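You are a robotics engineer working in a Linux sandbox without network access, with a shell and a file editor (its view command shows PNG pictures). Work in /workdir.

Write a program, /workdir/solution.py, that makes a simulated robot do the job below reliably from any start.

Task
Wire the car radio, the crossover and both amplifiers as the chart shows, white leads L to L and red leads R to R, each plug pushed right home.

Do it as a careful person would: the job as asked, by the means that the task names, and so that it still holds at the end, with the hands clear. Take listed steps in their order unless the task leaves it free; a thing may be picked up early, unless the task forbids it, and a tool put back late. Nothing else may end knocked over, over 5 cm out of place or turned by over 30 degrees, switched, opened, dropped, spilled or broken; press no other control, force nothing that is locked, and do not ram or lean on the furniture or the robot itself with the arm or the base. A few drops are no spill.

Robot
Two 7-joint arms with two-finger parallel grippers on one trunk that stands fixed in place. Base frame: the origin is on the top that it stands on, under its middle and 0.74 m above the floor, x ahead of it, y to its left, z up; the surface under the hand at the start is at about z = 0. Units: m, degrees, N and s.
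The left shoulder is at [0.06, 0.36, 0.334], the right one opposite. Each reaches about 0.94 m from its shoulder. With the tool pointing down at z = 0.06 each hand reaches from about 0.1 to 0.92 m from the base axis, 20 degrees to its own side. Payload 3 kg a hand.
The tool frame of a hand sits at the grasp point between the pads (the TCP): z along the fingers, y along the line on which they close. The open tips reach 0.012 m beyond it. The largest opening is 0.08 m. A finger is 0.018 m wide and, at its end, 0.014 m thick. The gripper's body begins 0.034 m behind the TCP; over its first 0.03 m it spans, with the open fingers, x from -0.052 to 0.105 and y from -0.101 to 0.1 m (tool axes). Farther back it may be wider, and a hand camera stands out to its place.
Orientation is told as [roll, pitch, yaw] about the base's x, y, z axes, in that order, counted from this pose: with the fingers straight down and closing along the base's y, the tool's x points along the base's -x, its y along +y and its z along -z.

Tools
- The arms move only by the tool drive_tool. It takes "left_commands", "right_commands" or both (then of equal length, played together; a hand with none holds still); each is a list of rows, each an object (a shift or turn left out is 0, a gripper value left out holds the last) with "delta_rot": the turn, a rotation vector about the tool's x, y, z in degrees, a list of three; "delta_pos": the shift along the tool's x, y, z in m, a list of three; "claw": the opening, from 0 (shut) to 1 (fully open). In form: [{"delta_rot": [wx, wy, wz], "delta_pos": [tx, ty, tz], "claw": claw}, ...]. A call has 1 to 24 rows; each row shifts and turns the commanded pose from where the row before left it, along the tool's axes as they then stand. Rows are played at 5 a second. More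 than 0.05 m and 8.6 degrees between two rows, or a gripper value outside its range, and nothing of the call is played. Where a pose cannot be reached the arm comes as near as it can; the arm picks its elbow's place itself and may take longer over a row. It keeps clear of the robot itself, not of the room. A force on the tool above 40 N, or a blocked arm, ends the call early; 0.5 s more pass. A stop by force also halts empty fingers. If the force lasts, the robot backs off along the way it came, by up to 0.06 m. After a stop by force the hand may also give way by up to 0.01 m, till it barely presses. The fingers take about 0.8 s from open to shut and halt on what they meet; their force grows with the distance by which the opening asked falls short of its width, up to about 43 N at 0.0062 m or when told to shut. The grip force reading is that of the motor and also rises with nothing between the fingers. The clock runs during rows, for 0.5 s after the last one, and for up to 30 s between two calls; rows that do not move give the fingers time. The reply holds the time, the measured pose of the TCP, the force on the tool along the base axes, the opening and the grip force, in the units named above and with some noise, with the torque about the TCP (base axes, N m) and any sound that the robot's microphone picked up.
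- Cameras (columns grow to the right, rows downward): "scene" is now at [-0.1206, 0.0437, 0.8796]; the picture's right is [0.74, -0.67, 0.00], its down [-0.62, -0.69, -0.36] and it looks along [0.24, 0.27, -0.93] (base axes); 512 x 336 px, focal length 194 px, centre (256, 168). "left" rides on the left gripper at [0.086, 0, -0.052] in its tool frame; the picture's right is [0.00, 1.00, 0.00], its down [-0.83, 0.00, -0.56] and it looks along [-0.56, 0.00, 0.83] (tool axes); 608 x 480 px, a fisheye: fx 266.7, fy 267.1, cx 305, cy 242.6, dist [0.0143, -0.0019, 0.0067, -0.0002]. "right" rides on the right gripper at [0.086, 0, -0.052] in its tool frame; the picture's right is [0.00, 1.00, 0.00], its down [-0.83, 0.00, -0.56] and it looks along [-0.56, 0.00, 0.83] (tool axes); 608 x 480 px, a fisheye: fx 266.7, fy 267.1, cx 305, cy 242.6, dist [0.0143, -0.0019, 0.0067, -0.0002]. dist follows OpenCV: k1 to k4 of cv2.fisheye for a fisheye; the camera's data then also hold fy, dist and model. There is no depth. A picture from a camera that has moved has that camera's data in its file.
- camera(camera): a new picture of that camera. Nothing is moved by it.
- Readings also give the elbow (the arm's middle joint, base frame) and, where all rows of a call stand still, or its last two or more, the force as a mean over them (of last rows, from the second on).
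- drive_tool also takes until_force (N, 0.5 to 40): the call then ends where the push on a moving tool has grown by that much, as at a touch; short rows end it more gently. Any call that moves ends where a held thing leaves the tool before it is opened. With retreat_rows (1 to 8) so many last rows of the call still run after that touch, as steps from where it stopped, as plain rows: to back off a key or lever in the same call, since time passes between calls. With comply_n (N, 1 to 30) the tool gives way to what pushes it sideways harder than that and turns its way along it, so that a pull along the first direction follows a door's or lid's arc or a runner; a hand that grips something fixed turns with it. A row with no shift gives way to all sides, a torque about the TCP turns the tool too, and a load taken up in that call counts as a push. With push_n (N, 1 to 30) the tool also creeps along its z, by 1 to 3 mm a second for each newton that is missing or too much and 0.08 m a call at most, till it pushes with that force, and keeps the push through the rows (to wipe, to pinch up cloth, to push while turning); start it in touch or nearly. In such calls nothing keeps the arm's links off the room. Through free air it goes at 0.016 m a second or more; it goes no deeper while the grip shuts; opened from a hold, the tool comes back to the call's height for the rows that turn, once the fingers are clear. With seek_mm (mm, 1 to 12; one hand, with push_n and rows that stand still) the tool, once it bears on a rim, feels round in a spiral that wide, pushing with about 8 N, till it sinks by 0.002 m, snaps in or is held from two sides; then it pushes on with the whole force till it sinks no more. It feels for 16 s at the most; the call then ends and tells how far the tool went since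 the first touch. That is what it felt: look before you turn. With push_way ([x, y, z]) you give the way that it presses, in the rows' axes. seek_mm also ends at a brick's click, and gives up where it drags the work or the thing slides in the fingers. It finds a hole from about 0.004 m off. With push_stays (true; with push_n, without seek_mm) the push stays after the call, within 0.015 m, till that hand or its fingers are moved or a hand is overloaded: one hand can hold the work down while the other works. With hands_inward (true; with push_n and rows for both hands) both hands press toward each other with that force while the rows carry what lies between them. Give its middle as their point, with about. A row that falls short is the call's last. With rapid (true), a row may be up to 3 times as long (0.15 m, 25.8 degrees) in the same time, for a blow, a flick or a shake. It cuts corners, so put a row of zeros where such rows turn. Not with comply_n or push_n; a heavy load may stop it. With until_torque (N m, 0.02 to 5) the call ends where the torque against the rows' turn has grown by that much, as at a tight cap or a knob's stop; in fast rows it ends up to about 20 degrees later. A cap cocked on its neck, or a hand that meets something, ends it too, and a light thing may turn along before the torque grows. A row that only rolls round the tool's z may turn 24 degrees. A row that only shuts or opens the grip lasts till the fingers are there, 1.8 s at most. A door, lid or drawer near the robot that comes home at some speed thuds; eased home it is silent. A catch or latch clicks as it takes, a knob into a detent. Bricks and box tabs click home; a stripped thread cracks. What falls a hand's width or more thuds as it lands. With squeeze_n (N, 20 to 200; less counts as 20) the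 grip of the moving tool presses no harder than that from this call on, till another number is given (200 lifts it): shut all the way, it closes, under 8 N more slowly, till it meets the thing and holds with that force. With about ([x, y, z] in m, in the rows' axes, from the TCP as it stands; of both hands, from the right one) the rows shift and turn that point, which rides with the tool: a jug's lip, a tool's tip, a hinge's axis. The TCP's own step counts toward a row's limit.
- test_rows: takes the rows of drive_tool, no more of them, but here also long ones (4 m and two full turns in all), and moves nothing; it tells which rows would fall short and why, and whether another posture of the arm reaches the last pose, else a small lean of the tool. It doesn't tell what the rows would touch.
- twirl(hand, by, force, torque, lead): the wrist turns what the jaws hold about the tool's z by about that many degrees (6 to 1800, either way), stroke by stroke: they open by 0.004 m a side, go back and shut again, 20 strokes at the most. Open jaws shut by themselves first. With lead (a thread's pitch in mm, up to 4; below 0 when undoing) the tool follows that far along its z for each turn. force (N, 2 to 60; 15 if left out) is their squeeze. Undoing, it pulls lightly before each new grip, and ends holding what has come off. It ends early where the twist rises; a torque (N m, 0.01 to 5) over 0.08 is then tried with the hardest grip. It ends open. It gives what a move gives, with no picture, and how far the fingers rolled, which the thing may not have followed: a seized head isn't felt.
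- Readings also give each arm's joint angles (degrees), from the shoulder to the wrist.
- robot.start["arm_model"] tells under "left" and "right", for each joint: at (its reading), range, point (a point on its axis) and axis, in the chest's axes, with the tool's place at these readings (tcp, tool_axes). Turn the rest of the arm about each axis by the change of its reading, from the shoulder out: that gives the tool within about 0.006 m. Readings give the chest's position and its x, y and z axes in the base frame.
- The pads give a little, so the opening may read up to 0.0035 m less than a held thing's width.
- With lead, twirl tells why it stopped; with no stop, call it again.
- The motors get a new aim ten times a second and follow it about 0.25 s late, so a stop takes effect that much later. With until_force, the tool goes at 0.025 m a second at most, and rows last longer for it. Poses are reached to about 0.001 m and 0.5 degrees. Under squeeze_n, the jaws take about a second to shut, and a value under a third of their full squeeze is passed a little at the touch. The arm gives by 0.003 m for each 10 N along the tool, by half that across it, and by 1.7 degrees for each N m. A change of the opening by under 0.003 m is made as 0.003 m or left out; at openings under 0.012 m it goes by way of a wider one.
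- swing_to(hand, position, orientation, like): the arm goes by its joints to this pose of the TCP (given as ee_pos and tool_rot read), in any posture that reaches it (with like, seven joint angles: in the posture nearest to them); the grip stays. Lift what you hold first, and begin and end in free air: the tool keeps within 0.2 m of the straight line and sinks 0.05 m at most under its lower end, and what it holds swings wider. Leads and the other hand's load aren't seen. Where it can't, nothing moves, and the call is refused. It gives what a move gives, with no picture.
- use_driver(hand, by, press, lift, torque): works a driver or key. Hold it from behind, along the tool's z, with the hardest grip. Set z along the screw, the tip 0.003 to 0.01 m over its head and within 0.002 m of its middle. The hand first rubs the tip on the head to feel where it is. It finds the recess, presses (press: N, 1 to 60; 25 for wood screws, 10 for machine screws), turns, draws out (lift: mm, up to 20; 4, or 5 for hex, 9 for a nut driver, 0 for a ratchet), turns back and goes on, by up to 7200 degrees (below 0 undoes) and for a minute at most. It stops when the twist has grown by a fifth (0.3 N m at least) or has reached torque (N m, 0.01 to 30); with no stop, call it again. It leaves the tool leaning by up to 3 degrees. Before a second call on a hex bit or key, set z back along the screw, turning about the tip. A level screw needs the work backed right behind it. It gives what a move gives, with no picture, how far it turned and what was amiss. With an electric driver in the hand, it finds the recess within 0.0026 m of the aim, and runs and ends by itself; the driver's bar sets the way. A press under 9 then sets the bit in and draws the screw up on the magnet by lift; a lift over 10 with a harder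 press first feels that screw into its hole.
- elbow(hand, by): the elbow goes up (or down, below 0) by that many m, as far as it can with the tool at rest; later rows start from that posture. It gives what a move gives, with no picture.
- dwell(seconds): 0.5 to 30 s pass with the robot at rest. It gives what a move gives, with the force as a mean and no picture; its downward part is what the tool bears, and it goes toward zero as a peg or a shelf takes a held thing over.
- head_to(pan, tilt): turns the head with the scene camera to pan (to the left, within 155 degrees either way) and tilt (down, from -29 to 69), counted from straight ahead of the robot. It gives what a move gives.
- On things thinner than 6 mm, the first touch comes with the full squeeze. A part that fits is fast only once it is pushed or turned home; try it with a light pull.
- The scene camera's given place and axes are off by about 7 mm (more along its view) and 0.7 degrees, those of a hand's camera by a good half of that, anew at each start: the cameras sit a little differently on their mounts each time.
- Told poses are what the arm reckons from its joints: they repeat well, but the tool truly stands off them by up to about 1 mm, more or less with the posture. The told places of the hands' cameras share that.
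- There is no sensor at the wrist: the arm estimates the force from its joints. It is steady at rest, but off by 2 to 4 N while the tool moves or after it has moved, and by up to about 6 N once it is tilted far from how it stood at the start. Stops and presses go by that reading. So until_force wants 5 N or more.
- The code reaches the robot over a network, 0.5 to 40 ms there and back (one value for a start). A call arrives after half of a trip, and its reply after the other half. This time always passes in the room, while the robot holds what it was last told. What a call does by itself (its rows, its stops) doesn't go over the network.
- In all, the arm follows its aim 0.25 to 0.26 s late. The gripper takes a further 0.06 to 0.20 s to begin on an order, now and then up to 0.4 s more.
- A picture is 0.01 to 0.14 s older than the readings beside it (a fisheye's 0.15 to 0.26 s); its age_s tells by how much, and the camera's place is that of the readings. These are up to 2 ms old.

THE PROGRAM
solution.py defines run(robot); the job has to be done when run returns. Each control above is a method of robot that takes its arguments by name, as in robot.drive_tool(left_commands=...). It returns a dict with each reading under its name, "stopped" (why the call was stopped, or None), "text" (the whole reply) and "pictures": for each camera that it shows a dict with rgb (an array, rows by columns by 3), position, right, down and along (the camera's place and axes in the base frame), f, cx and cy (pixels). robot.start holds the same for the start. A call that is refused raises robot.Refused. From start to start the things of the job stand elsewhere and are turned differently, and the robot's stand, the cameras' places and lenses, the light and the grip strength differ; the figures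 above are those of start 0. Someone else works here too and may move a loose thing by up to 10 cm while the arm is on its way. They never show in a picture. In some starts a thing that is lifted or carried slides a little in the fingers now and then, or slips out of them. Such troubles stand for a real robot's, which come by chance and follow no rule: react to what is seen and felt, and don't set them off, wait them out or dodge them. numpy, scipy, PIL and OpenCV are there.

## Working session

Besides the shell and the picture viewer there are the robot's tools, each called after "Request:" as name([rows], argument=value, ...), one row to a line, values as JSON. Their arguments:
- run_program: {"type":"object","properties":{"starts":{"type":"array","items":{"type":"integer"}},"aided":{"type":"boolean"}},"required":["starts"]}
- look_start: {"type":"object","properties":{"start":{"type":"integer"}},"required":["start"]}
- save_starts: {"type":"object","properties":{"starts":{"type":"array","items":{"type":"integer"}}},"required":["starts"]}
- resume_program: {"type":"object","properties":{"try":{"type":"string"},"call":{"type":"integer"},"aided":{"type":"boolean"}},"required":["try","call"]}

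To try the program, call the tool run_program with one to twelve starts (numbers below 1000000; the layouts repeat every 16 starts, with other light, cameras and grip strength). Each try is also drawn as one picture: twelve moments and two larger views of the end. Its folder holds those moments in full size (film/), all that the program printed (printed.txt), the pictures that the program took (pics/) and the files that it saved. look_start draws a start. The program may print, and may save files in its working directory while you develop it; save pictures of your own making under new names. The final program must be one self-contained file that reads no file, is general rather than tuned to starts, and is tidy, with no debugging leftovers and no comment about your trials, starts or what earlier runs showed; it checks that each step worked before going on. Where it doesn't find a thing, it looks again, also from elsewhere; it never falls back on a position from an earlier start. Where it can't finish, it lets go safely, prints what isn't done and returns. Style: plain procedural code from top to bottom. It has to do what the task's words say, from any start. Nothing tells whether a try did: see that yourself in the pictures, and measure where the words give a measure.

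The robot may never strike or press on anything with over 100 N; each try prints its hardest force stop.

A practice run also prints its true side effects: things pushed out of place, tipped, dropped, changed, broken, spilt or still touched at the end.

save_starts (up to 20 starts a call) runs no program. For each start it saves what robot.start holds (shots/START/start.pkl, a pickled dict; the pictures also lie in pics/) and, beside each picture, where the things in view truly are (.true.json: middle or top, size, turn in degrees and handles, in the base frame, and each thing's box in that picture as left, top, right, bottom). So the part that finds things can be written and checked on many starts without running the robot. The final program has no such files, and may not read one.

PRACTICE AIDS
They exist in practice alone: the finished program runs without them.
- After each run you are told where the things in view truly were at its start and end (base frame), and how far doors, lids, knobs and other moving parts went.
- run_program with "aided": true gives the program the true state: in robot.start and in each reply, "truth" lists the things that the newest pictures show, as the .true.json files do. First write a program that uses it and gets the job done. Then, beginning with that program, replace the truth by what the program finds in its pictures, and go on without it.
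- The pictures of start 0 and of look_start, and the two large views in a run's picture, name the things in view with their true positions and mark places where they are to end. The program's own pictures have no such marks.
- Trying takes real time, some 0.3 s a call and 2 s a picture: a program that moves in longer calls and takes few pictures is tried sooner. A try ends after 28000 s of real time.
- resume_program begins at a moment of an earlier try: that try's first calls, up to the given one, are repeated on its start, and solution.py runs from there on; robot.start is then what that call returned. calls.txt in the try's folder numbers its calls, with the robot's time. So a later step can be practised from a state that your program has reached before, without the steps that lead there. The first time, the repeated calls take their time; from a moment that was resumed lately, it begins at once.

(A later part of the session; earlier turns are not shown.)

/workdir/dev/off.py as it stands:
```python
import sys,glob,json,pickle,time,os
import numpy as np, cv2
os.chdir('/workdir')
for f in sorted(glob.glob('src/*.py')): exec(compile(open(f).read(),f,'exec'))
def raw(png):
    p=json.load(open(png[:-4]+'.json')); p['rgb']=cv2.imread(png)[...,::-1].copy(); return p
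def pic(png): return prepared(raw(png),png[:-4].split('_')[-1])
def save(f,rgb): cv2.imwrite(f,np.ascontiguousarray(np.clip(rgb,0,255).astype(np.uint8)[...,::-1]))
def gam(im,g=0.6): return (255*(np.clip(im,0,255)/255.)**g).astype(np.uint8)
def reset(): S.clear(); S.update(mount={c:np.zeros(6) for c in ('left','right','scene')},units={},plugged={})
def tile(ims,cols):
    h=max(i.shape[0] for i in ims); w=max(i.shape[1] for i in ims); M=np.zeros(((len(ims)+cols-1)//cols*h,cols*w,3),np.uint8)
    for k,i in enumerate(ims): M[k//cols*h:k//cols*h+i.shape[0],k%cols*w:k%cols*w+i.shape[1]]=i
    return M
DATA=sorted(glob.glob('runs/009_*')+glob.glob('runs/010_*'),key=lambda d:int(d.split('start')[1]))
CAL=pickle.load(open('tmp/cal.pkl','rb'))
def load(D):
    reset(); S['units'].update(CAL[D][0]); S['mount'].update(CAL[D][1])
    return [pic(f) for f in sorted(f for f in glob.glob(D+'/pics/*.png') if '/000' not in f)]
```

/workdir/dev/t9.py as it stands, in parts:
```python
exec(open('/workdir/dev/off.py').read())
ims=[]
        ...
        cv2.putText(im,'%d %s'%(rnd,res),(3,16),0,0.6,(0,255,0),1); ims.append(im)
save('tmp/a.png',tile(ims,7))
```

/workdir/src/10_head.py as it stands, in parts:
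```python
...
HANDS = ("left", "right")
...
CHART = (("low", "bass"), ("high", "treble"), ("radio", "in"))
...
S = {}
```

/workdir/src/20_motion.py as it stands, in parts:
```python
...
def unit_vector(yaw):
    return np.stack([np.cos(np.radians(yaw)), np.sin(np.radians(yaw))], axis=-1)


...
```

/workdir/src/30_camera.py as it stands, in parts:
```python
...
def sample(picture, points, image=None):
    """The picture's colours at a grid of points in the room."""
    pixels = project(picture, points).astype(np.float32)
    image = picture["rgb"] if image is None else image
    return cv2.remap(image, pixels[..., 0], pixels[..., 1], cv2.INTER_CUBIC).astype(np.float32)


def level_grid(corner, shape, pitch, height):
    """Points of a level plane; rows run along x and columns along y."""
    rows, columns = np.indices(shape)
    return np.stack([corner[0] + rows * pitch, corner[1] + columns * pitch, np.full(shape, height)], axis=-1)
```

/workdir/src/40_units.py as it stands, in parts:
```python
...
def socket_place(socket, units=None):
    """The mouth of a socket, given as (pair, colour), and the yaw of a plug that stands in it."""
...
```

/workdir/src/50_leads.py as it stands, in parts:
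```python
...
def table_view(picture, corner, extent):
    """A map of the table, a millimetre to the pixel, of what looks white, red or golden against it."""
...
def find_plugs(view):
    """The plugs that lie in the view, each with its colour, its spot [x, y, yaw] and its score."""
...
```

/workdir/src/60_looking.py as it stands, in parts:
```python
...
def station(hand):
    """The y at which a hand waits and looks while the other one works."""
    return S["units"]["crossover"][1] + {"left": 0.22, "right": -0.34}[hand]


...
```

Request:
run_program(starts=[2,5,6,8,10,15,12,7])

```text
start 2: the program ran to its end; ended at 46 s after 42 calls; force stops 0; side effects: none; picture: runs/019_start2/film.png
truly, at the start (base frame, m): white audio lead middle [0.297, 0.353, 0.006]; white plug middle [0.218, 0.251, 0.006], turned -45.0 degrees; white plug middle [0.25, 0.239, 0.007], turned 10.0 degrees; red audio lead middle [0.298, 0.303, 0.003]; red plug middle [0.284, 0.174, 0.006], turned -2.0 degrees; red plug middle [0.327, 0.173, 0.006], turned -3.0 degrees; white audio lead middle [0.326, 0.097, 0.009]; white plug middle [0.324, 0.009, 0.006], turned -45.0 degrees; white plug middle [0.367, -0.003, 0.006], turned -21.0 degrees; red audio lead middle [0.189, 0.046, 0.003]; red plug middle [0.209, -0.084, 0.006], turned -149.0 degrees; red plug middle [0.25, -0.07, 0.006], turned 6.0 degrees; white audio lead middle [0.16, -0.214, 0.003]; white plug middle [0.07, -0.119, 0.006], turned 21.0 degrees; white plug middle [0.106, -0.094, 0.006], turned 21.0 degrees; red audio lead middle [0.299, -0.263, 0.003]
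truly, at the end (base frame, m): white audio lead middle [0.297, 0.353, 0.006]; white plug middle [0.218, 0.251, 0.006], turned -45.0 degrees; white plug middle [0.25, 0.239, 0.007], turned 10.0 degrees; red audio lead middle [0.298, 0.303, 0.003]; red plug middle [0.284, 0.174, 0.006], turned -2.0 degrees; red plug middle [0.327, 0.173, 0.006], turned -3.0 degrees; white audio lead middle [0.326, 0.097, 0.009]; white plug middle [0.324, 0.009, 0.006], turned -45.0 degrees; white plug middle [0.367, -0.003, 0.006], turned -21.0 degrees; red audio lead middle [0.189, 0.046, 0.003]; red plug middle [0.209, -0.084, 0.006], turned -149.0 degrees; red plug middle [0.25, -0.07, 0.006], turned 6.0 degrees; white audio lead middle [0.16, -0.214, 0.003]; white plug middle [0.07, -0.119, 0.006], turned 21.0 degrees; white plug middle [0.106, -0.094, 0.006], turned 21.0 degrees; red audio lead middle [0.299, -0.263, 0.003]
True True

start 5: the program ran to its end; ended at 45 s after 42 calls; force stops 0; side effects: none; picture: runs/019_start5/film.png
truly, at the start (base frame, m): white audio lead middle [0.209, 0.288, 0.003]; white plug middle [0.172, 0.162, 0.006], turned -19.0 degrees; white plug middle [0.215, 0.157, 0.006], turned -19.0 degrees; red audio lead middle [0.327, 0.361, 0.003]; red plug middle [0.294, 0.234, 0.006], turned -172.0 degrees; red plug middle [0.338, 0.23, 0.006], turned -17.0 degrees; white audio lead middle [0.367, 0.089, 0.003]; white plug middle [0.349, -0.038, 0.006], turned -11.0 degrees; white plug middle [0.393, -0.041, 0.006], turned -11.0 degrees; red audio lead middle [0.115, 0.066, 0.003]; red plug middle [0.113, -0.065, 0.006], turned -159.0 degrees; red plug middle [0.156, -0.059, 0.006], turned -4.0 degrees; white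 audio lead middle [0.218, -0.293, 0.003]; white plug middle [0.14, -0.188, 0.006], turned 25.0 degrees; white plug middle [0.179, -0.168, 0.006], turned 16.0 degrees; red audio lead middle [0.303, -0.376, 0.003]
truly, at the end (base frame, m): white audio lead middle [0.209, 0.288, 0.003]; white plug middle [0.172, 0.162, 0.006], turned -19.0 degrees; white plug middle [0.215, 0.157, 0.006], turned -19.0 degrees; red audio lead middle [0.327, 0.361, 0.003]; red plug middle [0.294, 0.234, 0.006], turned -172.0 degrees; red plug middle [0.338, 0.23, 0.006], turned -17.0 degrees; white audio lead middle [0.367, 0.089, 0.003]; white plug middle [0.349, -0.038, 0.006], turned -11.0 degrees; white plug middle [0.393, -0.041, 0.006], turned -11.0 degrees; red audio lead middle [0.115, 0.066, 0.003]; red plug middle [0.113, -0.065, 0.006], turned -159.0 degrees; red plug middle [0.156, -0.059, 0.006], turned -4.0 degrees; white audio lead middle [0.218, -0.293, 0.003]; white plug middle [0.14, -0.188, 0.006], turned 25.0 degrees; white plug middle [0.179, -0.168, 0.006], turned 16.0 degrees; red audio lead middle [0.303, -0.376, 0.003]
True True

start 6: the program ran to its end; ended at 49 s after 45 calls; force stops 0; side effects: none; picture: runs/019_start6/film.png
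truly, at the start (base frame, m): white audio lead middle [0.215, 0.293, 0.003]; white plug middle [0.167, 0.171, 0.006], turned -24.0 degrees; white plug middle [0.21, 0.162, 0.006], turned -24.0 degrees; red audio lead middle [0.331, 0.306, 0.003]; red plug middle [0.266, 0.192, 0.006], turned 173.0 degrees; red plug middle [0.308, 0.177, 0.006], turned -32.0 degrees; white audio lead middle [0.376, 0.065, 0.003]; white plug middle [0.347, -0.056, 0.006], turned -29.0 degrees; white plug middle [0.389, -0.069, 0.006], turned -23.0 degrees; red audio lead middle [0.124, 0.005, 0.003]; red plug middle [0.147, -0.124, 0.006], turned -148.0 degrees; red plug middle [0.189, -0.109, 0.006], turned 7.0 degrees; white audio lead middle [0.209, -0.316, 0.003]; white plug middle [0.17, -0.189, 0.006], turned -1.0 degrees; white plug middle [0.214, -0.187, 0.006], turned 2.0 degrees; red audio lead middle [0.295, -0.345, 0.003]
truly, at the end (base frame, m): white audio lead middle [0.215, 0.293, 0.003]; white plug middle [0.167, 0.171, 0.006], turned -24.0 degrees; white plug middle [0.21, 0.162, 0.006], turned -24.0 degrees; red audio lead middle [0.331, 0.306, 0.003]; red plug middle [0.266, 0.192, 0.006], turned 173.0 degrees; red plug middle [0.308, 0.177, 0.006], turned -32.0 degrees; white audio lead middle [0.376, 0.065, 0.003]; white plug middle [0.347, -0.056, 0.006], turned -29.0 degrees; white plug middle [0.389, -0.069, 0.006], turned -23.0 degrees; red audio lead middle [0.124, 0.005, 0.003]; red plug middle [0.147, -0.124, 0.006], turned -148.0 degrees; red plug middle [0.189, -0.109, 0.006], turned 7.0 degrees; white audio lead middle [0.209, -0.316, 0.003]; white plug middle [0.17, -0.189, 0.006], turned -1.0 degrees; white plug middle [0.214, -0.187, 0.006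], turned 2.0 degrees; red audio lead middle [0.295, -0.345, 0.003]
True True

start 8: the program ran to its end; ended at 51 s after 44 calls; force stops 0; side effects: none; picture: runs/019_start8/film.png
truly, at the start (base frame, m): white audio lead middle [0.178, 0.563, 0.003]; white plug middle [0.203, 0.435, 0.006], turned 9.0 degrees; white plug middle [0.244, 0.45, 0.006], turned 9.0 degrees; red audio lead middle [0.361, 0.459, 0.003]; red plug middle [0.346, 0.331, 0.006], turned -179.0 degrees; red plug middle [0.39, 0.329, 0.006], turned -8.0 degrees; white audio lead middle [0.336, 0.265, 0.003]; white plug middle [0.336, 0.15, 0.006], turned -63.0 degrees; white plug middle [0.379, 0.14, 0.006], turned -23.0 degrees; red audio lead middle [0.247, 0.306, 0.003]; red plug middle [0.173, 0.197, 0.006], turned 169.0 degrees; red plug middle [0.213, 0.179, 0.006], turned -39.0 degrees; white audio lead middle [0.131, -0.115, 0.003]; white plug middle [0.164, 0.012, 0.006], turned -26.0 degrees; white plug middle [0.204, -0.006, 0.006], turned -37.0 degrees; red audio lead middle [0.381, -0.119, 0.003]
truly, at the end (base frame, m): white audio lead middle [0.178, 0.563, 0.003]; white plug middle [0.203, 0.435, 0.006], turned 9.0 degrees; white plug middle [0.244, 0.45, 0.006], turned 9.0 degrees; red audio lead middle [0.361, 0.459, 0.003]; red plug middle [0.346, 0.331, 0.006], turned -179.0 degrees; red plug middle [0.39, 0.329, 0.006], turned -8.0 degrees; white audio lead middle [0.336, 0.265, 0.003]; white plug middle [0.336, 0.15, 0.006], turned -63.0 degrees; white plug middle [0.379, 0.14, 0.006], turned -23.0 degrees; red audio lead middle [0.247, 0.306, 0.003]; red plug middle [0.173, 0.197, 0.006], turned 169.0 degrees; red plug middle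 [0.213, 0.179, 0.006], turned -39.0 degrees; white audio lead middle [0.131, -0.115, 0.003]; white plug middle [0.164, 0.012, 0.006], turned -26.0 degrees; white plug middle [0.204, -0.006, 0.006], turned -37.0 degrees; red audio lead middle [0.381, -0.119, 0.003]
True True

start 10: the program ran to its end; ended at 48 s after 42 calls; force stops 0; side effects: none; picture: runs/019_start10/film.png
truly, at the start (base frame, m): white audio lead middle [0.239, 0.286, 0.003]; white plug middle [0.208, 0.159, 0.006], turned -15.0 degrees; white plug middle [0.252, 0.156, 0.006], turned -16.0 degrees; red audio lead middle [0.367, 0.263, 0.003]; red plug middle [0.346, 0.134, 0.006], turned -167.0 degrees; red plug middle [0.39, 0.134, 0.006], turned -12.0 degrees; white audio lead middle [0.303, 0.093, 0.003]; white plug middle [0.304, -0.04, 0.006], turned 8.0 degrees; white plug middle [0.347, -0.029, 0.006], turned 7.0 degrees; red audio lead middle [0.147, 0.126, 0.003]; red plug middle [0.119, -0.003, 0.006], turned -170.0 degrees; red plug middle [0.163, -0.004, 0.006], turned -15.0 degrees; white audio lead middle [0.287, -0.253, 0.003]; white plug middle [0.261, -0.128, 0.006], turned -170.0 degrees; white plug middle [0.305, -0.12, 0.006], turned 2.0 degrees; red audio lead middle [0.277, -0.381, 0.004]
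truly, at the end (base frame, m): white audio lead middle [0.239, 0.286, 0.003]; white plug middle [0.208, 0.159, 0.006], turned -15.0 degrees; white plug middle [0.252, 0.156, 0.006], turned -16.0 degrees; red audio lead middle [0.367, 0.263, 0.003]; red plug middle [0.346, 0.134, 0.006], turned -167.0 degrees; red plug middle [0.39, 0.134, 0.006], turned -12.0 degrees; white audio lead middle [0.303, 0.093, 0.003]; white plug middle [0.304, -0.04, 0.006], turned 8.0 degrees; white plug middle [0.347, -0.029, 0.006], turned 7.0 degrees; red audio lead middle [0.147, 0.126, 0.003]; red plug middle [0.119, -0.003, 0.006], turned -170.0 degrees; red plug middle [0.163, -0.004, 0.006], turned -15.0 degrees; white audio lead middle [0.287, -0.253, 0.003]; white plug middle [0.261, -0.128, 0.006], turned -170.0 degrees; white plug middle [0.305, -0.12, 0.006], turned 2.0 degrees; red audio lead middle [0.277, -0.381, 0.004]
True True

start 15: the program ran to its end; ended at 54 s after 44 calls; force stops 0; side effects: none; picture: runs/019_start15/film.png
truly, at the start (base frame, m): white audio lead middle [0.176, 0.542, 0.003]; white plug middle [0.219, 0.418, 0.006], turned 18.0 degrees; white plug middle [0.258, 0.44, 0.006], turned 17.0 degrees; red audio lead middle [0.378, 0.557, 0.003]; red plug middle [0.335, 0.447, 0.006], turned 155.0 degrees; red plug middle [0.372, 0.423, 0.006], turned -38.0 degrees; white audio lead middle [0.344, 0.326, 0.004]; white plug middle [0.342, 0.196, 0.006], turned 119.0 degrees; white plug middle [0.387, 0.202, 0.006], turned -13.0 degrees; red audio lead middle [0.334, 0.176, 0.003]; red plug middle [0.319, 0.046, 0.006], turned -160.0 degrees; red plug middle [0.362, 0.048, 0.006], turned -14.0 degrees; white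 audio lead middle [0.139, -0.114, 0.003]; white plug middle [0.187, 0.008, 0.006], turned -43.0 degrees; white plug middle [0.224, -0.015, 0.006], turned -44.0 degrees; red audio lead middle [0.262, -0.168, 0.003]
truly, at the end (base frame, m): white audio lead middle [0.176, 0.542, 0.003]; white plug middle [0.219, 0.418, 0.006], turned 18.0 degrees; white plug middle [0.258, 0.44, 0.006], turned 17.0 degrees; red audio lead middle [0.378, 0.557, 0.003]; red plug middle [0.335, 0.447, 0.006], turned 155.0 degrees; red plug middle [0.372, 0.423, 0.006], turned -38.0 degrees; white audio lead middle [0.344, 0.326, 0.004]; white plug middle [0.342, 0.196, 0.006], turned 119.0 degrees; white plug middle [0.387, 0.202, 0.006], turned -13.0 degrees; red audio lead middle [0.334, 0.176, 0.003]; red plug middle [0.319, 0.046, 0.006], turned -160.0 degrees; red plug middle [0.362, 0.048, 0.006], turned -14.0 degrees; white audio lead middle [0.139, -0.114, 0.003]; white plug middle [0.187, 0.008, 0.006], turned -43.0 degrees; white plug middle [0.224, -0.015, 0.006], turned -44.0 degrees; red audio lead middle [0.262, -0.168, 0.003]
True True

start 12: the program ran to its end; ended at 54 s after 46 calls; force stops 0; side effects: none; picture: runs/019_start12/film.png
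truly, at the start (base frame, m): white audio lead middle [0.244, 0.485, 0.004]; white plug middle [0.185, 0.366, 0.006], turned 159.0 degrees; white plug middle [0.226, 0.358, 0.006], turned 166.0 degrees; red audio lead middle [0.279, 0.496, 0.004]; red plug middle [0.275, 0.369, 0.006], turned 178.0 degrees; red plug middle [0.319, 0.368, 0.006], turned 2.0 degrees; white audio lead middle [0.439, 0.209, 0.045]; white plug middle [0.352, 0.145, 0.006], turned 145.0 degrees; white plug middle [0.386, 0.118, 0.006], turned -52.0 degrees; red audio lead middle [0.199, 0.223, 0.003]; red plug middle [0.134, 0.109, 0.006], turned 173.0 degrees; red plug middle [0.176, 0.094, 0.006], turned -32.0 degrees; white audio lead middle [0.1, -0.09, 0.003]; white plug middle [0.104, 0.04, 0.006], turned -25.0 degrees; white plug middle [0.147, 0.031, 0.006], turned -25.0 degrees; red audio lead middle [0.324, -0.207, 0.003]
truly, at the end (base frame, m): white audio lead middle [0.244, 0.485, 0.004]; white plug middle [0.185, 0.366, 0.006], turned 159.0 degrees; white plug middle [0.226, 0.358, 0.006], turned 166.0 degrees; red audio lead middle [0.279, 0.496, 0.004]; red plug middle [0.275, 0.369, 0.006], turned 178.0 degrees; red plug middle [0.319, 0.368, 0.006], turned 2.0 degrees; white audio lead middle [0.439, 0.209, 0.045]; white plug middle [0.352, 0.145, 0.006], turned 145.0 degrees; white plug middle [0.386, 0.118, 0.006], turned -52.0 degrees; red audio lead middle [0.199, 0.223, 0.003]; red plug middle [0.134, 0.109, 0.006], turned 173.0 degrees; red plug middle [0.176, 0.094, 0.006], turned -32.0 degrees; white audio lead middle [0.1, -0.09, 0.003]; white plug middle [0.104, 0.04, 0.006], turned -25.0 degrees; white plug middle [0.147, 0.031, 0.006], turned -25.0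 degrees; red audio lead middle [0.324, -0.207, 0.003]
True True

start 7: the program ran to its end; ended at 53 s after 44 calls; force stops 0; side effects: none; picture: runs/019_start7/film.png
truly, at the start (base frame, m): white audio lead middle [0.338, 0.586, 0.003]; white plug middle [0.305, 0.46, 0.006], turned -17.0 degrees; white plug middle [0.349, 0.456, 0.006], turned -22.0 degrees; red audio lead middle [0.359, 0.498, 0.004]; red plug middle [0.324, 0.375, 0.006], turned -165.0 degrees; red plug middle [0.367, 0.366, 0.006], turned -169.0 degrees; white audio lead middle [0.373, 0.175, 0.004]; white plug middle [0.344, 0.063, 0.006], turned 167.0 degrees; white plug middle [0.382, 0.042, 0.006], turned -30.0 degrees; red audio lead middle [0.263, 0.19, 0.003]; red plug middle [0.22, 0.066, 0.006], turned -177.0 degrees; red plug middle [0.263, 0.059, 0.006], turned -22.0 degrees; white audio lead middle [0.201, -0.085, 0.003]; red audio lead middle [0.341, -0.183, 0.003]; red plug middle [0.334, -0.052, 0.006], turned 176.0 degrees; red plug middle [0.378, -0.057, 0.006], turned -18.0 degrees
truly, at the end (base frame, m): white audio lead middle [0.338, 0.586, 0.003]; white plug middle [0.305, 0.46, 0.006], turned -17.0 degrees; white plug middle [0.349, 0.456, 0.006], turned -22.0 degrees; red audio lead middle [0.359, 0.498, 0.004]; red plug middle [0.324, 0.375, 0.006], turned -165.0 degrees; red plug middle [0.367, 0.366, 0.006], turned -169.0 degrees; white audio lead middle [0.373, 0.175, 0.004]; white plug middle [0.344, 0.063, 0.006], turned 167.0 degrees; white plug middle [0.382, 0.042, 0.006], turned -30.0 degrees; red audio lead middle [0.263, 0.19, 0.003]; red plug middle [0.22, 0.066, 0.006], turned -177.0 degrees; red plug middle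 [0.263, 0.059, 0.006], turned -22.0 degrees; white audio lead middle [0.201, -0.085, 0.003]; white plug middle [0.122, 0.019, 0.006], turned 15.0 degrees; white plug middle [0.16, 0.04, 0.006], turned 15.0 degrees; red audio lead middle [0.341, -0.183, 0.003]
True True
```

```bash
cd /workdir; cat runs/019_*/log.txt; cat >> dev/off.py <<'EOF'
def state(f):
    st=pickle.load(open(f,'rb')); reset(); P=st.pop('pictures'); S.update(st); S.setdefault('failures',[]); S.setdefault('misses',[]); return P
def mosaic(P,rows=420,z=0.006):
    middle=S['units']['crossover'][1]
    grid=level_grid((0.03,middle-0.62),(rows,1140),0.001,z)
    nearest=np.argmin([np.linalg.norm(grid-p['position'],axis=-1) for p in P],axis=0)
    return gam(np.choose(nearest[...,None],[sample(p,grid) for p in P]),0.7).copy()
EOF
cat > dev/u1.py <<'EOF'
exec(open('dev/off.py').read())
ims=[]
for D in sorted(glob.glob('runs/019_*')):
    P=state(D+'/state01.pkl'); middle=S['units']['crossover'][1]
    im=mosaic(P); cv2.putText(im,D.split('start')[1]+' yc=%.3f'%middle,(5,30),0,1,(255,255,0),2)
    ims.append(cv2.resize(im,None,fx=0.7,fy=0.7,interpolation=cv2.INTER_AREA))
save('tmp/a.png',tile(ims,2))
EOF
python3 dev/u1.py
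```

```text
cat: 'runs/019_*/log.txt': No such file or directory
```

View /workdir/tmp/a.png

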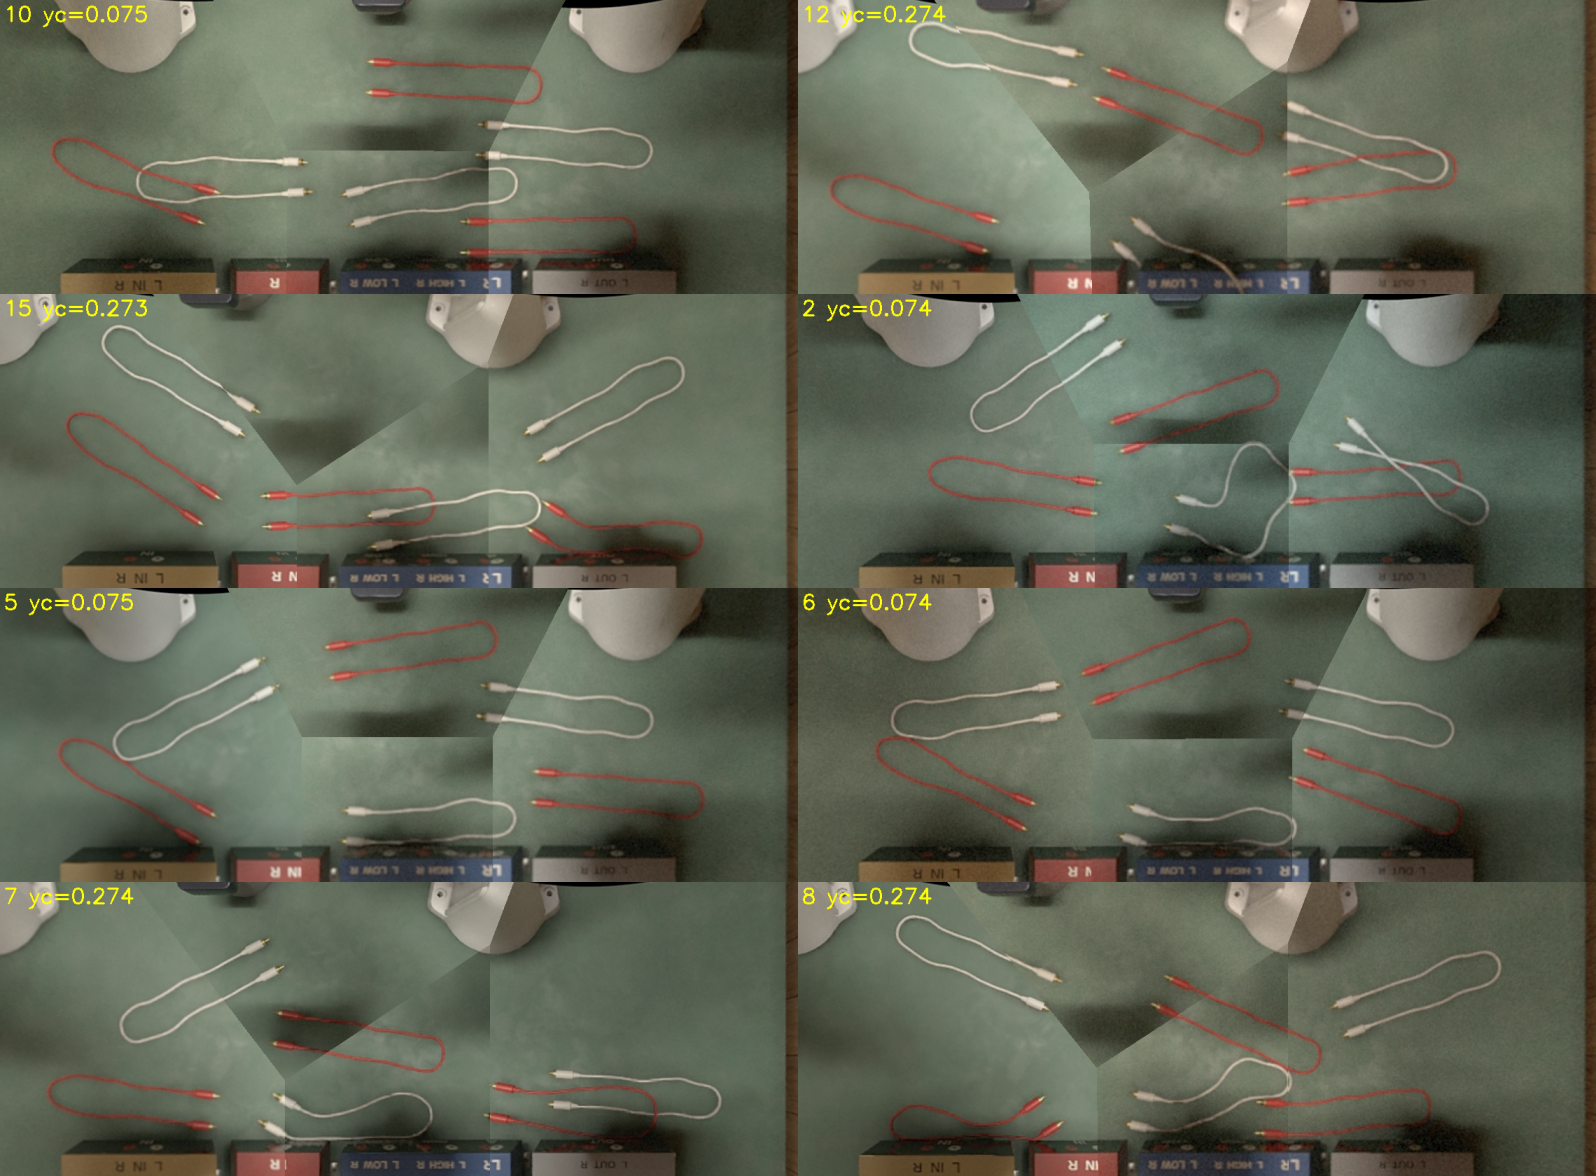

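```bash
cd /workdir && cat > dev/u2.py <<'EOF'
exec(open('dev/off.py').read())
def truth(n):
    T=[]
    for f in glob.glob(f'shots/{n}/**/*.true.json',recursive=True):
        j=json.load(open(f)); j=j if isinstance(j,list) else j.get('things',j)
        for t in j:
            if 'plug' in t.get('name',''): T.append(t['middle'])
    return np.unique(np.array(T),axis=0)
for D in sorted(glob.glob('runs/019_*')):
    P=state(D+'/state01.pkl'); middle=S['units']['crossover'][1]; T=truth(D.split('start')[1])
    print(D,len(T),{h:(S['mount'][h]*1000).round(1).tolist() for h in HANDS})
    for p in P:
        v=table_view(p,(0.03,middle-0.62),(0.4,1.14)); out=[]
        for pl in find_plugs(v):
            q=pl['spot'][:2]+0.0025*unit_vector(pl['spot'][2]); d=q-T[:,:2]; k=np.linalg.norm(d,axis=1).argmin()
            if np.linalg.norm(d[k])<0.012 and pl['score']>0.6: out.append('(%d,%d):%.1f,%.1f'%(*((q-p['position'][:2])*100),*(d[k]*1000)))
        print('  ',p['camera'][0],*out[:8])
EOF
python3 dev/u2.py
```

```text
Traceback (most recent call last):
  File "/workdir/dev/u2.py", line 10, in <module>
    P=state(D+'/state01.pkl'); middle=S['units']['crossover'][1]; T=truth(D.split('start')[1])
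                                                                    ~~~~~^^^^^^^^^^^^^^^^^^^^^
  File "/workdir/dev/u2.py", line 7, in truth
    if 'plug' in t.get('name',''): T.append(t['middle'])
                                            ~^^^^^^^^^^
KeyError: 'middle'
```

```bash
cd /workdir && python3 -c "
import json,glob
f=glob.glob('shots/2/**/*.true.json',recursive=True); print(f); j=json.load(open(f[0])); print(str(j)[:700])"
```

```text
['shots/2/pics/000_scene.true.json', 'shots/2/pics/000_right.true.json', 'shots/2/pics/000_left.true.json']
{'time_s': 0.0, 'things': [{'name': 'white audio lead', 'centre': [0.297, 0.353, 0.006], 'corners': [[0.233, 0.266, 0.006], [0.255, 0.26, 0.005], [0.358, 0.427, 0.002], [0.328, 0.439, 0.005]], 'top_z': 0.01, 'box': [140, 158, 183, 186]}, {'name': 'white plug', 'centre': [0.218, 0.251, 0.006], 'size': [0.012, 0.012, 0.046], 'yaw': -45.0, 'tilt': 90, 'foot_top_z': [-0.001, 0.013], 'box': [181, 186, 189, 194]}, {'name': 'white plug', 'centre': [0.25, 0.239, 0.007], 'size': [0.012, 0.012, 0.046], 'yaw': 10.0, 'tilt': 93, 'foot_top_z': [-0.001, 0.015], 'box': [183, 180, 195, 185]}, {'name': 'red audio lead', 'centre': [0.298, 0.303, 0.003], 'corners': [[0.273, 0.395, 0.002], [0.285, 0.195, 0.006]
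```

```bash
cd /workdir && sed -i "s/t\['middle'\]/t['centre']/" dev/u2.py && python3 dev/u2.py
```

```text
runs/019_start10 10 {'left': [-2.6, 1.8, 5.0, -1.1, -8.9, -4.9], 'right': [-1.3, -0.2, -2.2, -4.3, 5.4, 1.8]}
   l (10,14):0.2,1.1 (6,14):0.8,1.7 (20,-4):1.0,-2.2 (11,-14):0.5,-0.6 (15,-13):0.1,-1.3 (15,-5):1.4,-1.9 (19,12):0.5,0.4 (1,-1):-0.9,-0.9
   l (-8,14):0.1,1.7 (-3,14):-0.5,1.7 (1,-13):-0.8,-1.3 (-2,-14):-0.9,-1.1 (1,-5):-0.1,-1.3 (5,-4):-0.1,-1.0 (5,12):-0.1,0.8 (-17,-1):-1.0,0.4
   l (-8,-13):-1.2,-2.3 (-3,-42):-1.8,-4.4 (5,-32):-0.4,-6.3 (-3,-14):-1.2,-2.9 (1,-41):-1.9,-5.3 (1,-33):-0.4,-5.7 (5,-16):-0.6,-2.6 (9,-16):-0.6,-2.6
   r (5,23):-0.4,1.9 (-3,42):-0.1,3.7 (1,22):0.3,2.1 (-7,42):-0.2,3.7 (-2,14):0.2,2.7 (1,14):-0.2,2.4 (-12,26):-0.4,2.7 (5,40):0.0,3.4
runs/019_start12 10 {'left': [-1.8, -4.1, 0.1, -1.9, -10.7, -5.6], 'right': [-1.9, 3.9, -1.2, -6.3, 1.0, -1.8]}
   l (21,2):0.5,-0.8 (24,0):0.4,-1.3 (-3,-7):0.1,0.4 (4,24):0.1,1.5 (0,-8):-0.1,0.4 (8,24):0.7,1.8 (0,-1):-0.1,-0.7 (3,-2):-1.1,-0.8
   l (-9,15):-1.1,0.2 (-5,14):-0.9,-0.1 (-18,-17):-1.8,-1.3 (-13,-18):-1.2,-1.3 (6,-7):-1.1,-2.3 (10,-9):-1.2,-3.4 (3,15):-0.4,0.2 (-10,-12):-1.9,-2.1
   l (-5,-13):-2.2,-4.2 (-10,-13):-2.9,-4.1 (-18,-45):-3.1,-5.3 (-13,-46):-2.5,-4.8 (6,-35):-2.2,-6.4 (10,-38):-2.5,-7.3 (3,-12):-0.7,-3.0 (0,-12):-0.8,-2.5
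   r (9,18):1.1,0.7 (6,21):1.2,1.2 (-6,42):0.3,3.4 (-10,43):0.1,2.9 (-18,10):0.2,2.3 (-14,10):0.4,2.4 (-1,43):-0.6,4.0 (-11,16):0.1,0.2
runs/019_start15 10 {'left': [-1.9, 1.8, -4.1, -3.4, 1.0, -11.3], 'right': [-3.3, -0.4, -0.5, 4.2, 2.3, 0.7]}
   l (4,-11):1.9,-2.5 (8,-13):3.0,-2.2 (7,30):2.5,0.2 (11,32):1.9,-0.4 (24,8):3.0,-3.3 (20,7):3.4,-3.4 (17,-7):1.6,-3.8 (19,32):3.7,-0.3
   l (-6,20):1.5,-0.6 (-10,-20):0.0,-3.7 (-6,-22):1.0,-3.3 (10,-1):1.4,-3.6 (-2,22):0.5,-0.6 (5,-1):2.0,-2.6 (7,-16):2.5,-4.9 (3,-16):0.9,-4.7
   l (-2,-5):1.6,-2.8 (-6,-7):1.7,-2.0 (-10,-48):-0.7,-6.5 (10,-29):2.1,-8.0 (-6,-51):0.1,-7.1 (5,-30):2.5,-7.9 (8,-7):1.1,-3.0 (4,-4):1.0,-3.0
   r (9,27):-1.0,2.9 (-7,49):-2.2,8.1 (5,26):-0.9,2.4 (-6,5):-1.5,1.9 (-10,8):-2.5,1.9 (-3,51):-2.7,8.3 (2,11):-1.5,0.9 (7,11):-0.5,0.4
runs/019_start2 10 {'left': [-0.7, 0.9, 3.1, -1.5, 2.2, 3.6], 'right': [-3.2, 2.7, 7.0, -1.9, 1.9, 2.3]}
   l (7,23):0.2,-0.4 (-7,-13):-1.9,-1.0 (10,22):0.1,1.8 (17,0):0.3,-2.2 (-4,-10):-1.1,-1.2 (22,-1):0.4,-2.5 (18,15):-0.7,0.9 (13,16):0.0,0.5
   l (-3,22):-0.2,1.5 (-6,23):-0.1,-1.1 (3,0):-0.4,-2.5 (7,-1):-1.0,-1.5 (-18,-10):-2.8,-0.4 (-22,-13):-3.0,-1.0 (3,15):-0.5,1.0 (-3,-8):0.1,-2.4
   l (7,-30):-1.2,-6.8 (-7,-4):-1.9,-3.0 (3,-29):-1.1,-7.2 (-3,-5):-1.5,-2.6 (-18,-39):-2.4,-4.1 (-22,-41):-2.4,-4.0 (3,-12):-0.5,-3.0 (0,-12):-0.3,-3.7
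   r (7,26):-0.3,2.3 (-4,51):-0.8,7.3 (-18,17):-2.2,2.4 (3,28):0.7,3.2 (-22,15):-2.7,2.3 (-7,52):0.5,4.5 (-4,20):-0.1,2.1 (-8,18):-1.2,2.1
runs/019_start5 10 {'left': [1.9, -0.5, -3.3, -2.1, 4.8, -5.0], 'right': [-0.3, -3.4, 4.1, -8.7, -0.9, -6.8]}
   l (7,14):0.5,1.5 (2,14):-0.7,1.5 (0,-20):-0.7,-0.2 (3,-18):-0.4,-0.1 (20,-5):-0.0,-1.4 (15,21):-0.6,2.5 (-2,-8):-0.6,-0.9 (19,21):-0.7,2.8
   l (-7,14):-1.2,1.5 (-11,14):-2.2,1.8 (6,-5):-0.8,-0.8 (-14,-20):-2.2,0.5 (-10,-18):-1.7,0.6 (5,21):-1.3,2.9 (0,21):-1.2,3.8 (-13,-7):-1.0,-0.2
   l (-7,-14):-1.3,-2.8 (-11,-13):-2.0,-2.8 (6,-33):-1.1,-3.8 (-10,-46):-0.8,-2.8 (-14,-48):-1.1,-2.5 (5,-6):-1.0,-0.8 (0,-6):-1.0,-0.8 (-17,-36):-1.0,-6.8
   r (-14,7):-1.5,2.5 (-10,10):-1.2,3.0 (-11,43):-1.8,4.9 (-7,42):-0.9,5.1 (6,23):0.1,3.2 (-17,20):-0.6,2.0 (-12,20):-0.6,2.9 (5,50):-0.6,8.1
runs/019_start6 10 {'left': [3.9, 1.4, -0.7, 3.7, -7.5, 1.3], 'right': [0.9, -1.5, -4.7, 5.3, -6.4, -1.5]}
   l (2,-21):-0.4,-2.0 (6,-20):-0.1,-2.6 (2,15):-0.2,1.3 (6,14):-0.0,1.2 (20,-7):0.2,-2.3 (24,-9):-1.7,-5.9 (12,17):0.9,2.5 (4,-13):0.1,-3.2
   l (-11,-21):-1.4,-2.0 (-12,15):-1.2,0.3 (-7,14):-1.2,0.0 (-7,-20):-1.3,-2.5 (5,-7):-0.8,-2.2 (9,-9):-1.3,-3.8 (1,15):-0.6,0.9 (-2,17):0.5,0.7
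   l (-12,-13):-2.6,-2.7 (5,-36):-1.3,-5.9 (-11,-49):-2.0,-5.2 (-7,-14):-2.1,-3.1 (-7,-49):-1.4,-5.4 (9,-37):-2.2,-8.5 (-2,-10):-0.8,-1.6 (1,-12):-1.5,-1.8
   r (6,21):0.6,2.8 (10,19):-0.1,1.5 (-11,44):-0.8,5.0 (-7,7):-0.4,2.0 (-11,7):-0.7,2.2 (-7,43):-0.9,4.7 (-13,14):-0.2,1.1 (-9,15):-0.9,0.8
runs/019_start7 10 {'left': [0.3, -2.3, 6.5, 2.0, -8.6, -2.2], 'right': [0.6, 0.0, -5.4, -7.3, -1.2, 2.7]}
   l (20,34):1.2,5.4 (16,34):1.2,5.0 (23,-7):-1.2,-1.4 (20,-5):-0.2,-1.0 (7,-5):-0.5,0.1 (11,-6):-0.4,-0.6 (22,24):0.9,4.4 (23,-17):-0.7,-0.4
   l (9,-17):-1.8,-2.5 (1,24):-0.8,2.6 (5,-15):-1.6,-1.9 (6,24):-0.5,2.5 (9,-27):-1.0,-2.0 (8,15):-0.4,2.0 (4,-26):-1.0,-2.1 (3,16):-0.7,0.7
   l (1,-3):-0.8,-2.8 (6,-4):-0.9,-2.1 (5,-43):-1.6,-7.1 (9,-45):-1.6,-7.2 (3,-12):-1.1,-3.6 (8,-13):-0.5,-2.0 (9,-55):-0.5,-6.8 (4,-55):-0.7,-6.0
   r (9,10):-0.9,0.1 (5,12):-0.9,-0.0 (6,52):-1.2,6.4 (1,53):-1.6,6.1 (4,1):-0.6,0.9 (-2,12):-1.5,-0.6 (8,43):-0.2,5.7 (3,44):-0.7,5.4
runs/019_start8 10 {'left': [-0.7, -1.9, -7.9, -2.6, 2.0, -4.3], 'right': [1.6, 0.6, -2.0, -15.4, 4.4, 2.3]}
   l (2,-10):-0.2,-0.9 (19,2):0.2,-1.8 (6,-12):-0.3,-0.9 (24,1):-0.3,-1.9 (10,33):-0.8,3.2 (6,31):-1.0,1.9 (3,7):-0.5,0.7 (7,5):-0.3,0.1
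   l (-8,22):-1.8,1.7 (-7,-22):-1.4,-1.8 (-12,-20):-2.0,-2.0 (9,-7):-1.0,-2.4 (-4,23):-1.8,2.7 (5,-6):-0.7,-2.4 (6,11):-0.4,1.2 (10,11):-1.1,1.7
   l (-8,-6):-1.5,-2.1 (-3,-4):-0.9,-1.6 (5,-35):-1.2,-6.8 (-7,-50):-1.7,-4.2 (9,-35):-0.7,-6.0 (-12,-48):-2.6,-5.2 (6,-16):-0.8,-1.5 (10,-16):-1.6,-3.1
   r (9,20):0.8,1.9 (-8,50):-1.8,4.8 (5,21):0.1,1.9 (-4,52):-1.3,6.0 (-12,7):-0.6,1.1 (-8,5):-0.3,1.4 (-7,24):0.3,1.8 (6,39):0.1,4.2
```

```bash
cd /workdir && cat > dev/u3.py <<'EOF'
exec(open('dev/off.py').read())
rows=[]
for f in ('runs/014_start3/state21.pkl','runs/014_start11/state19.pkl'):
    P=state(f); ims=[]
    for link in CHART:
        for pair in link:
            pl=socket_place((pair,'red'))[0]+[0,0.018,0]
            p=min(P,key=lambda p:np.linalg.norm(p['position']-pl))
            im=gam(sample(p,level_grid((pl[0]-0.06,pl[1]-0.035),(300,280),0.00025,0.032)),0.7).copy()
            cv2.line(im,(0,240),(20,240),(0,255,255),1); ims.append(im)
    rows+=ims
save('tmp/a.png',tile(rows,6))
EOF
python3 dev/u3.py
```

```text
(no output)
```

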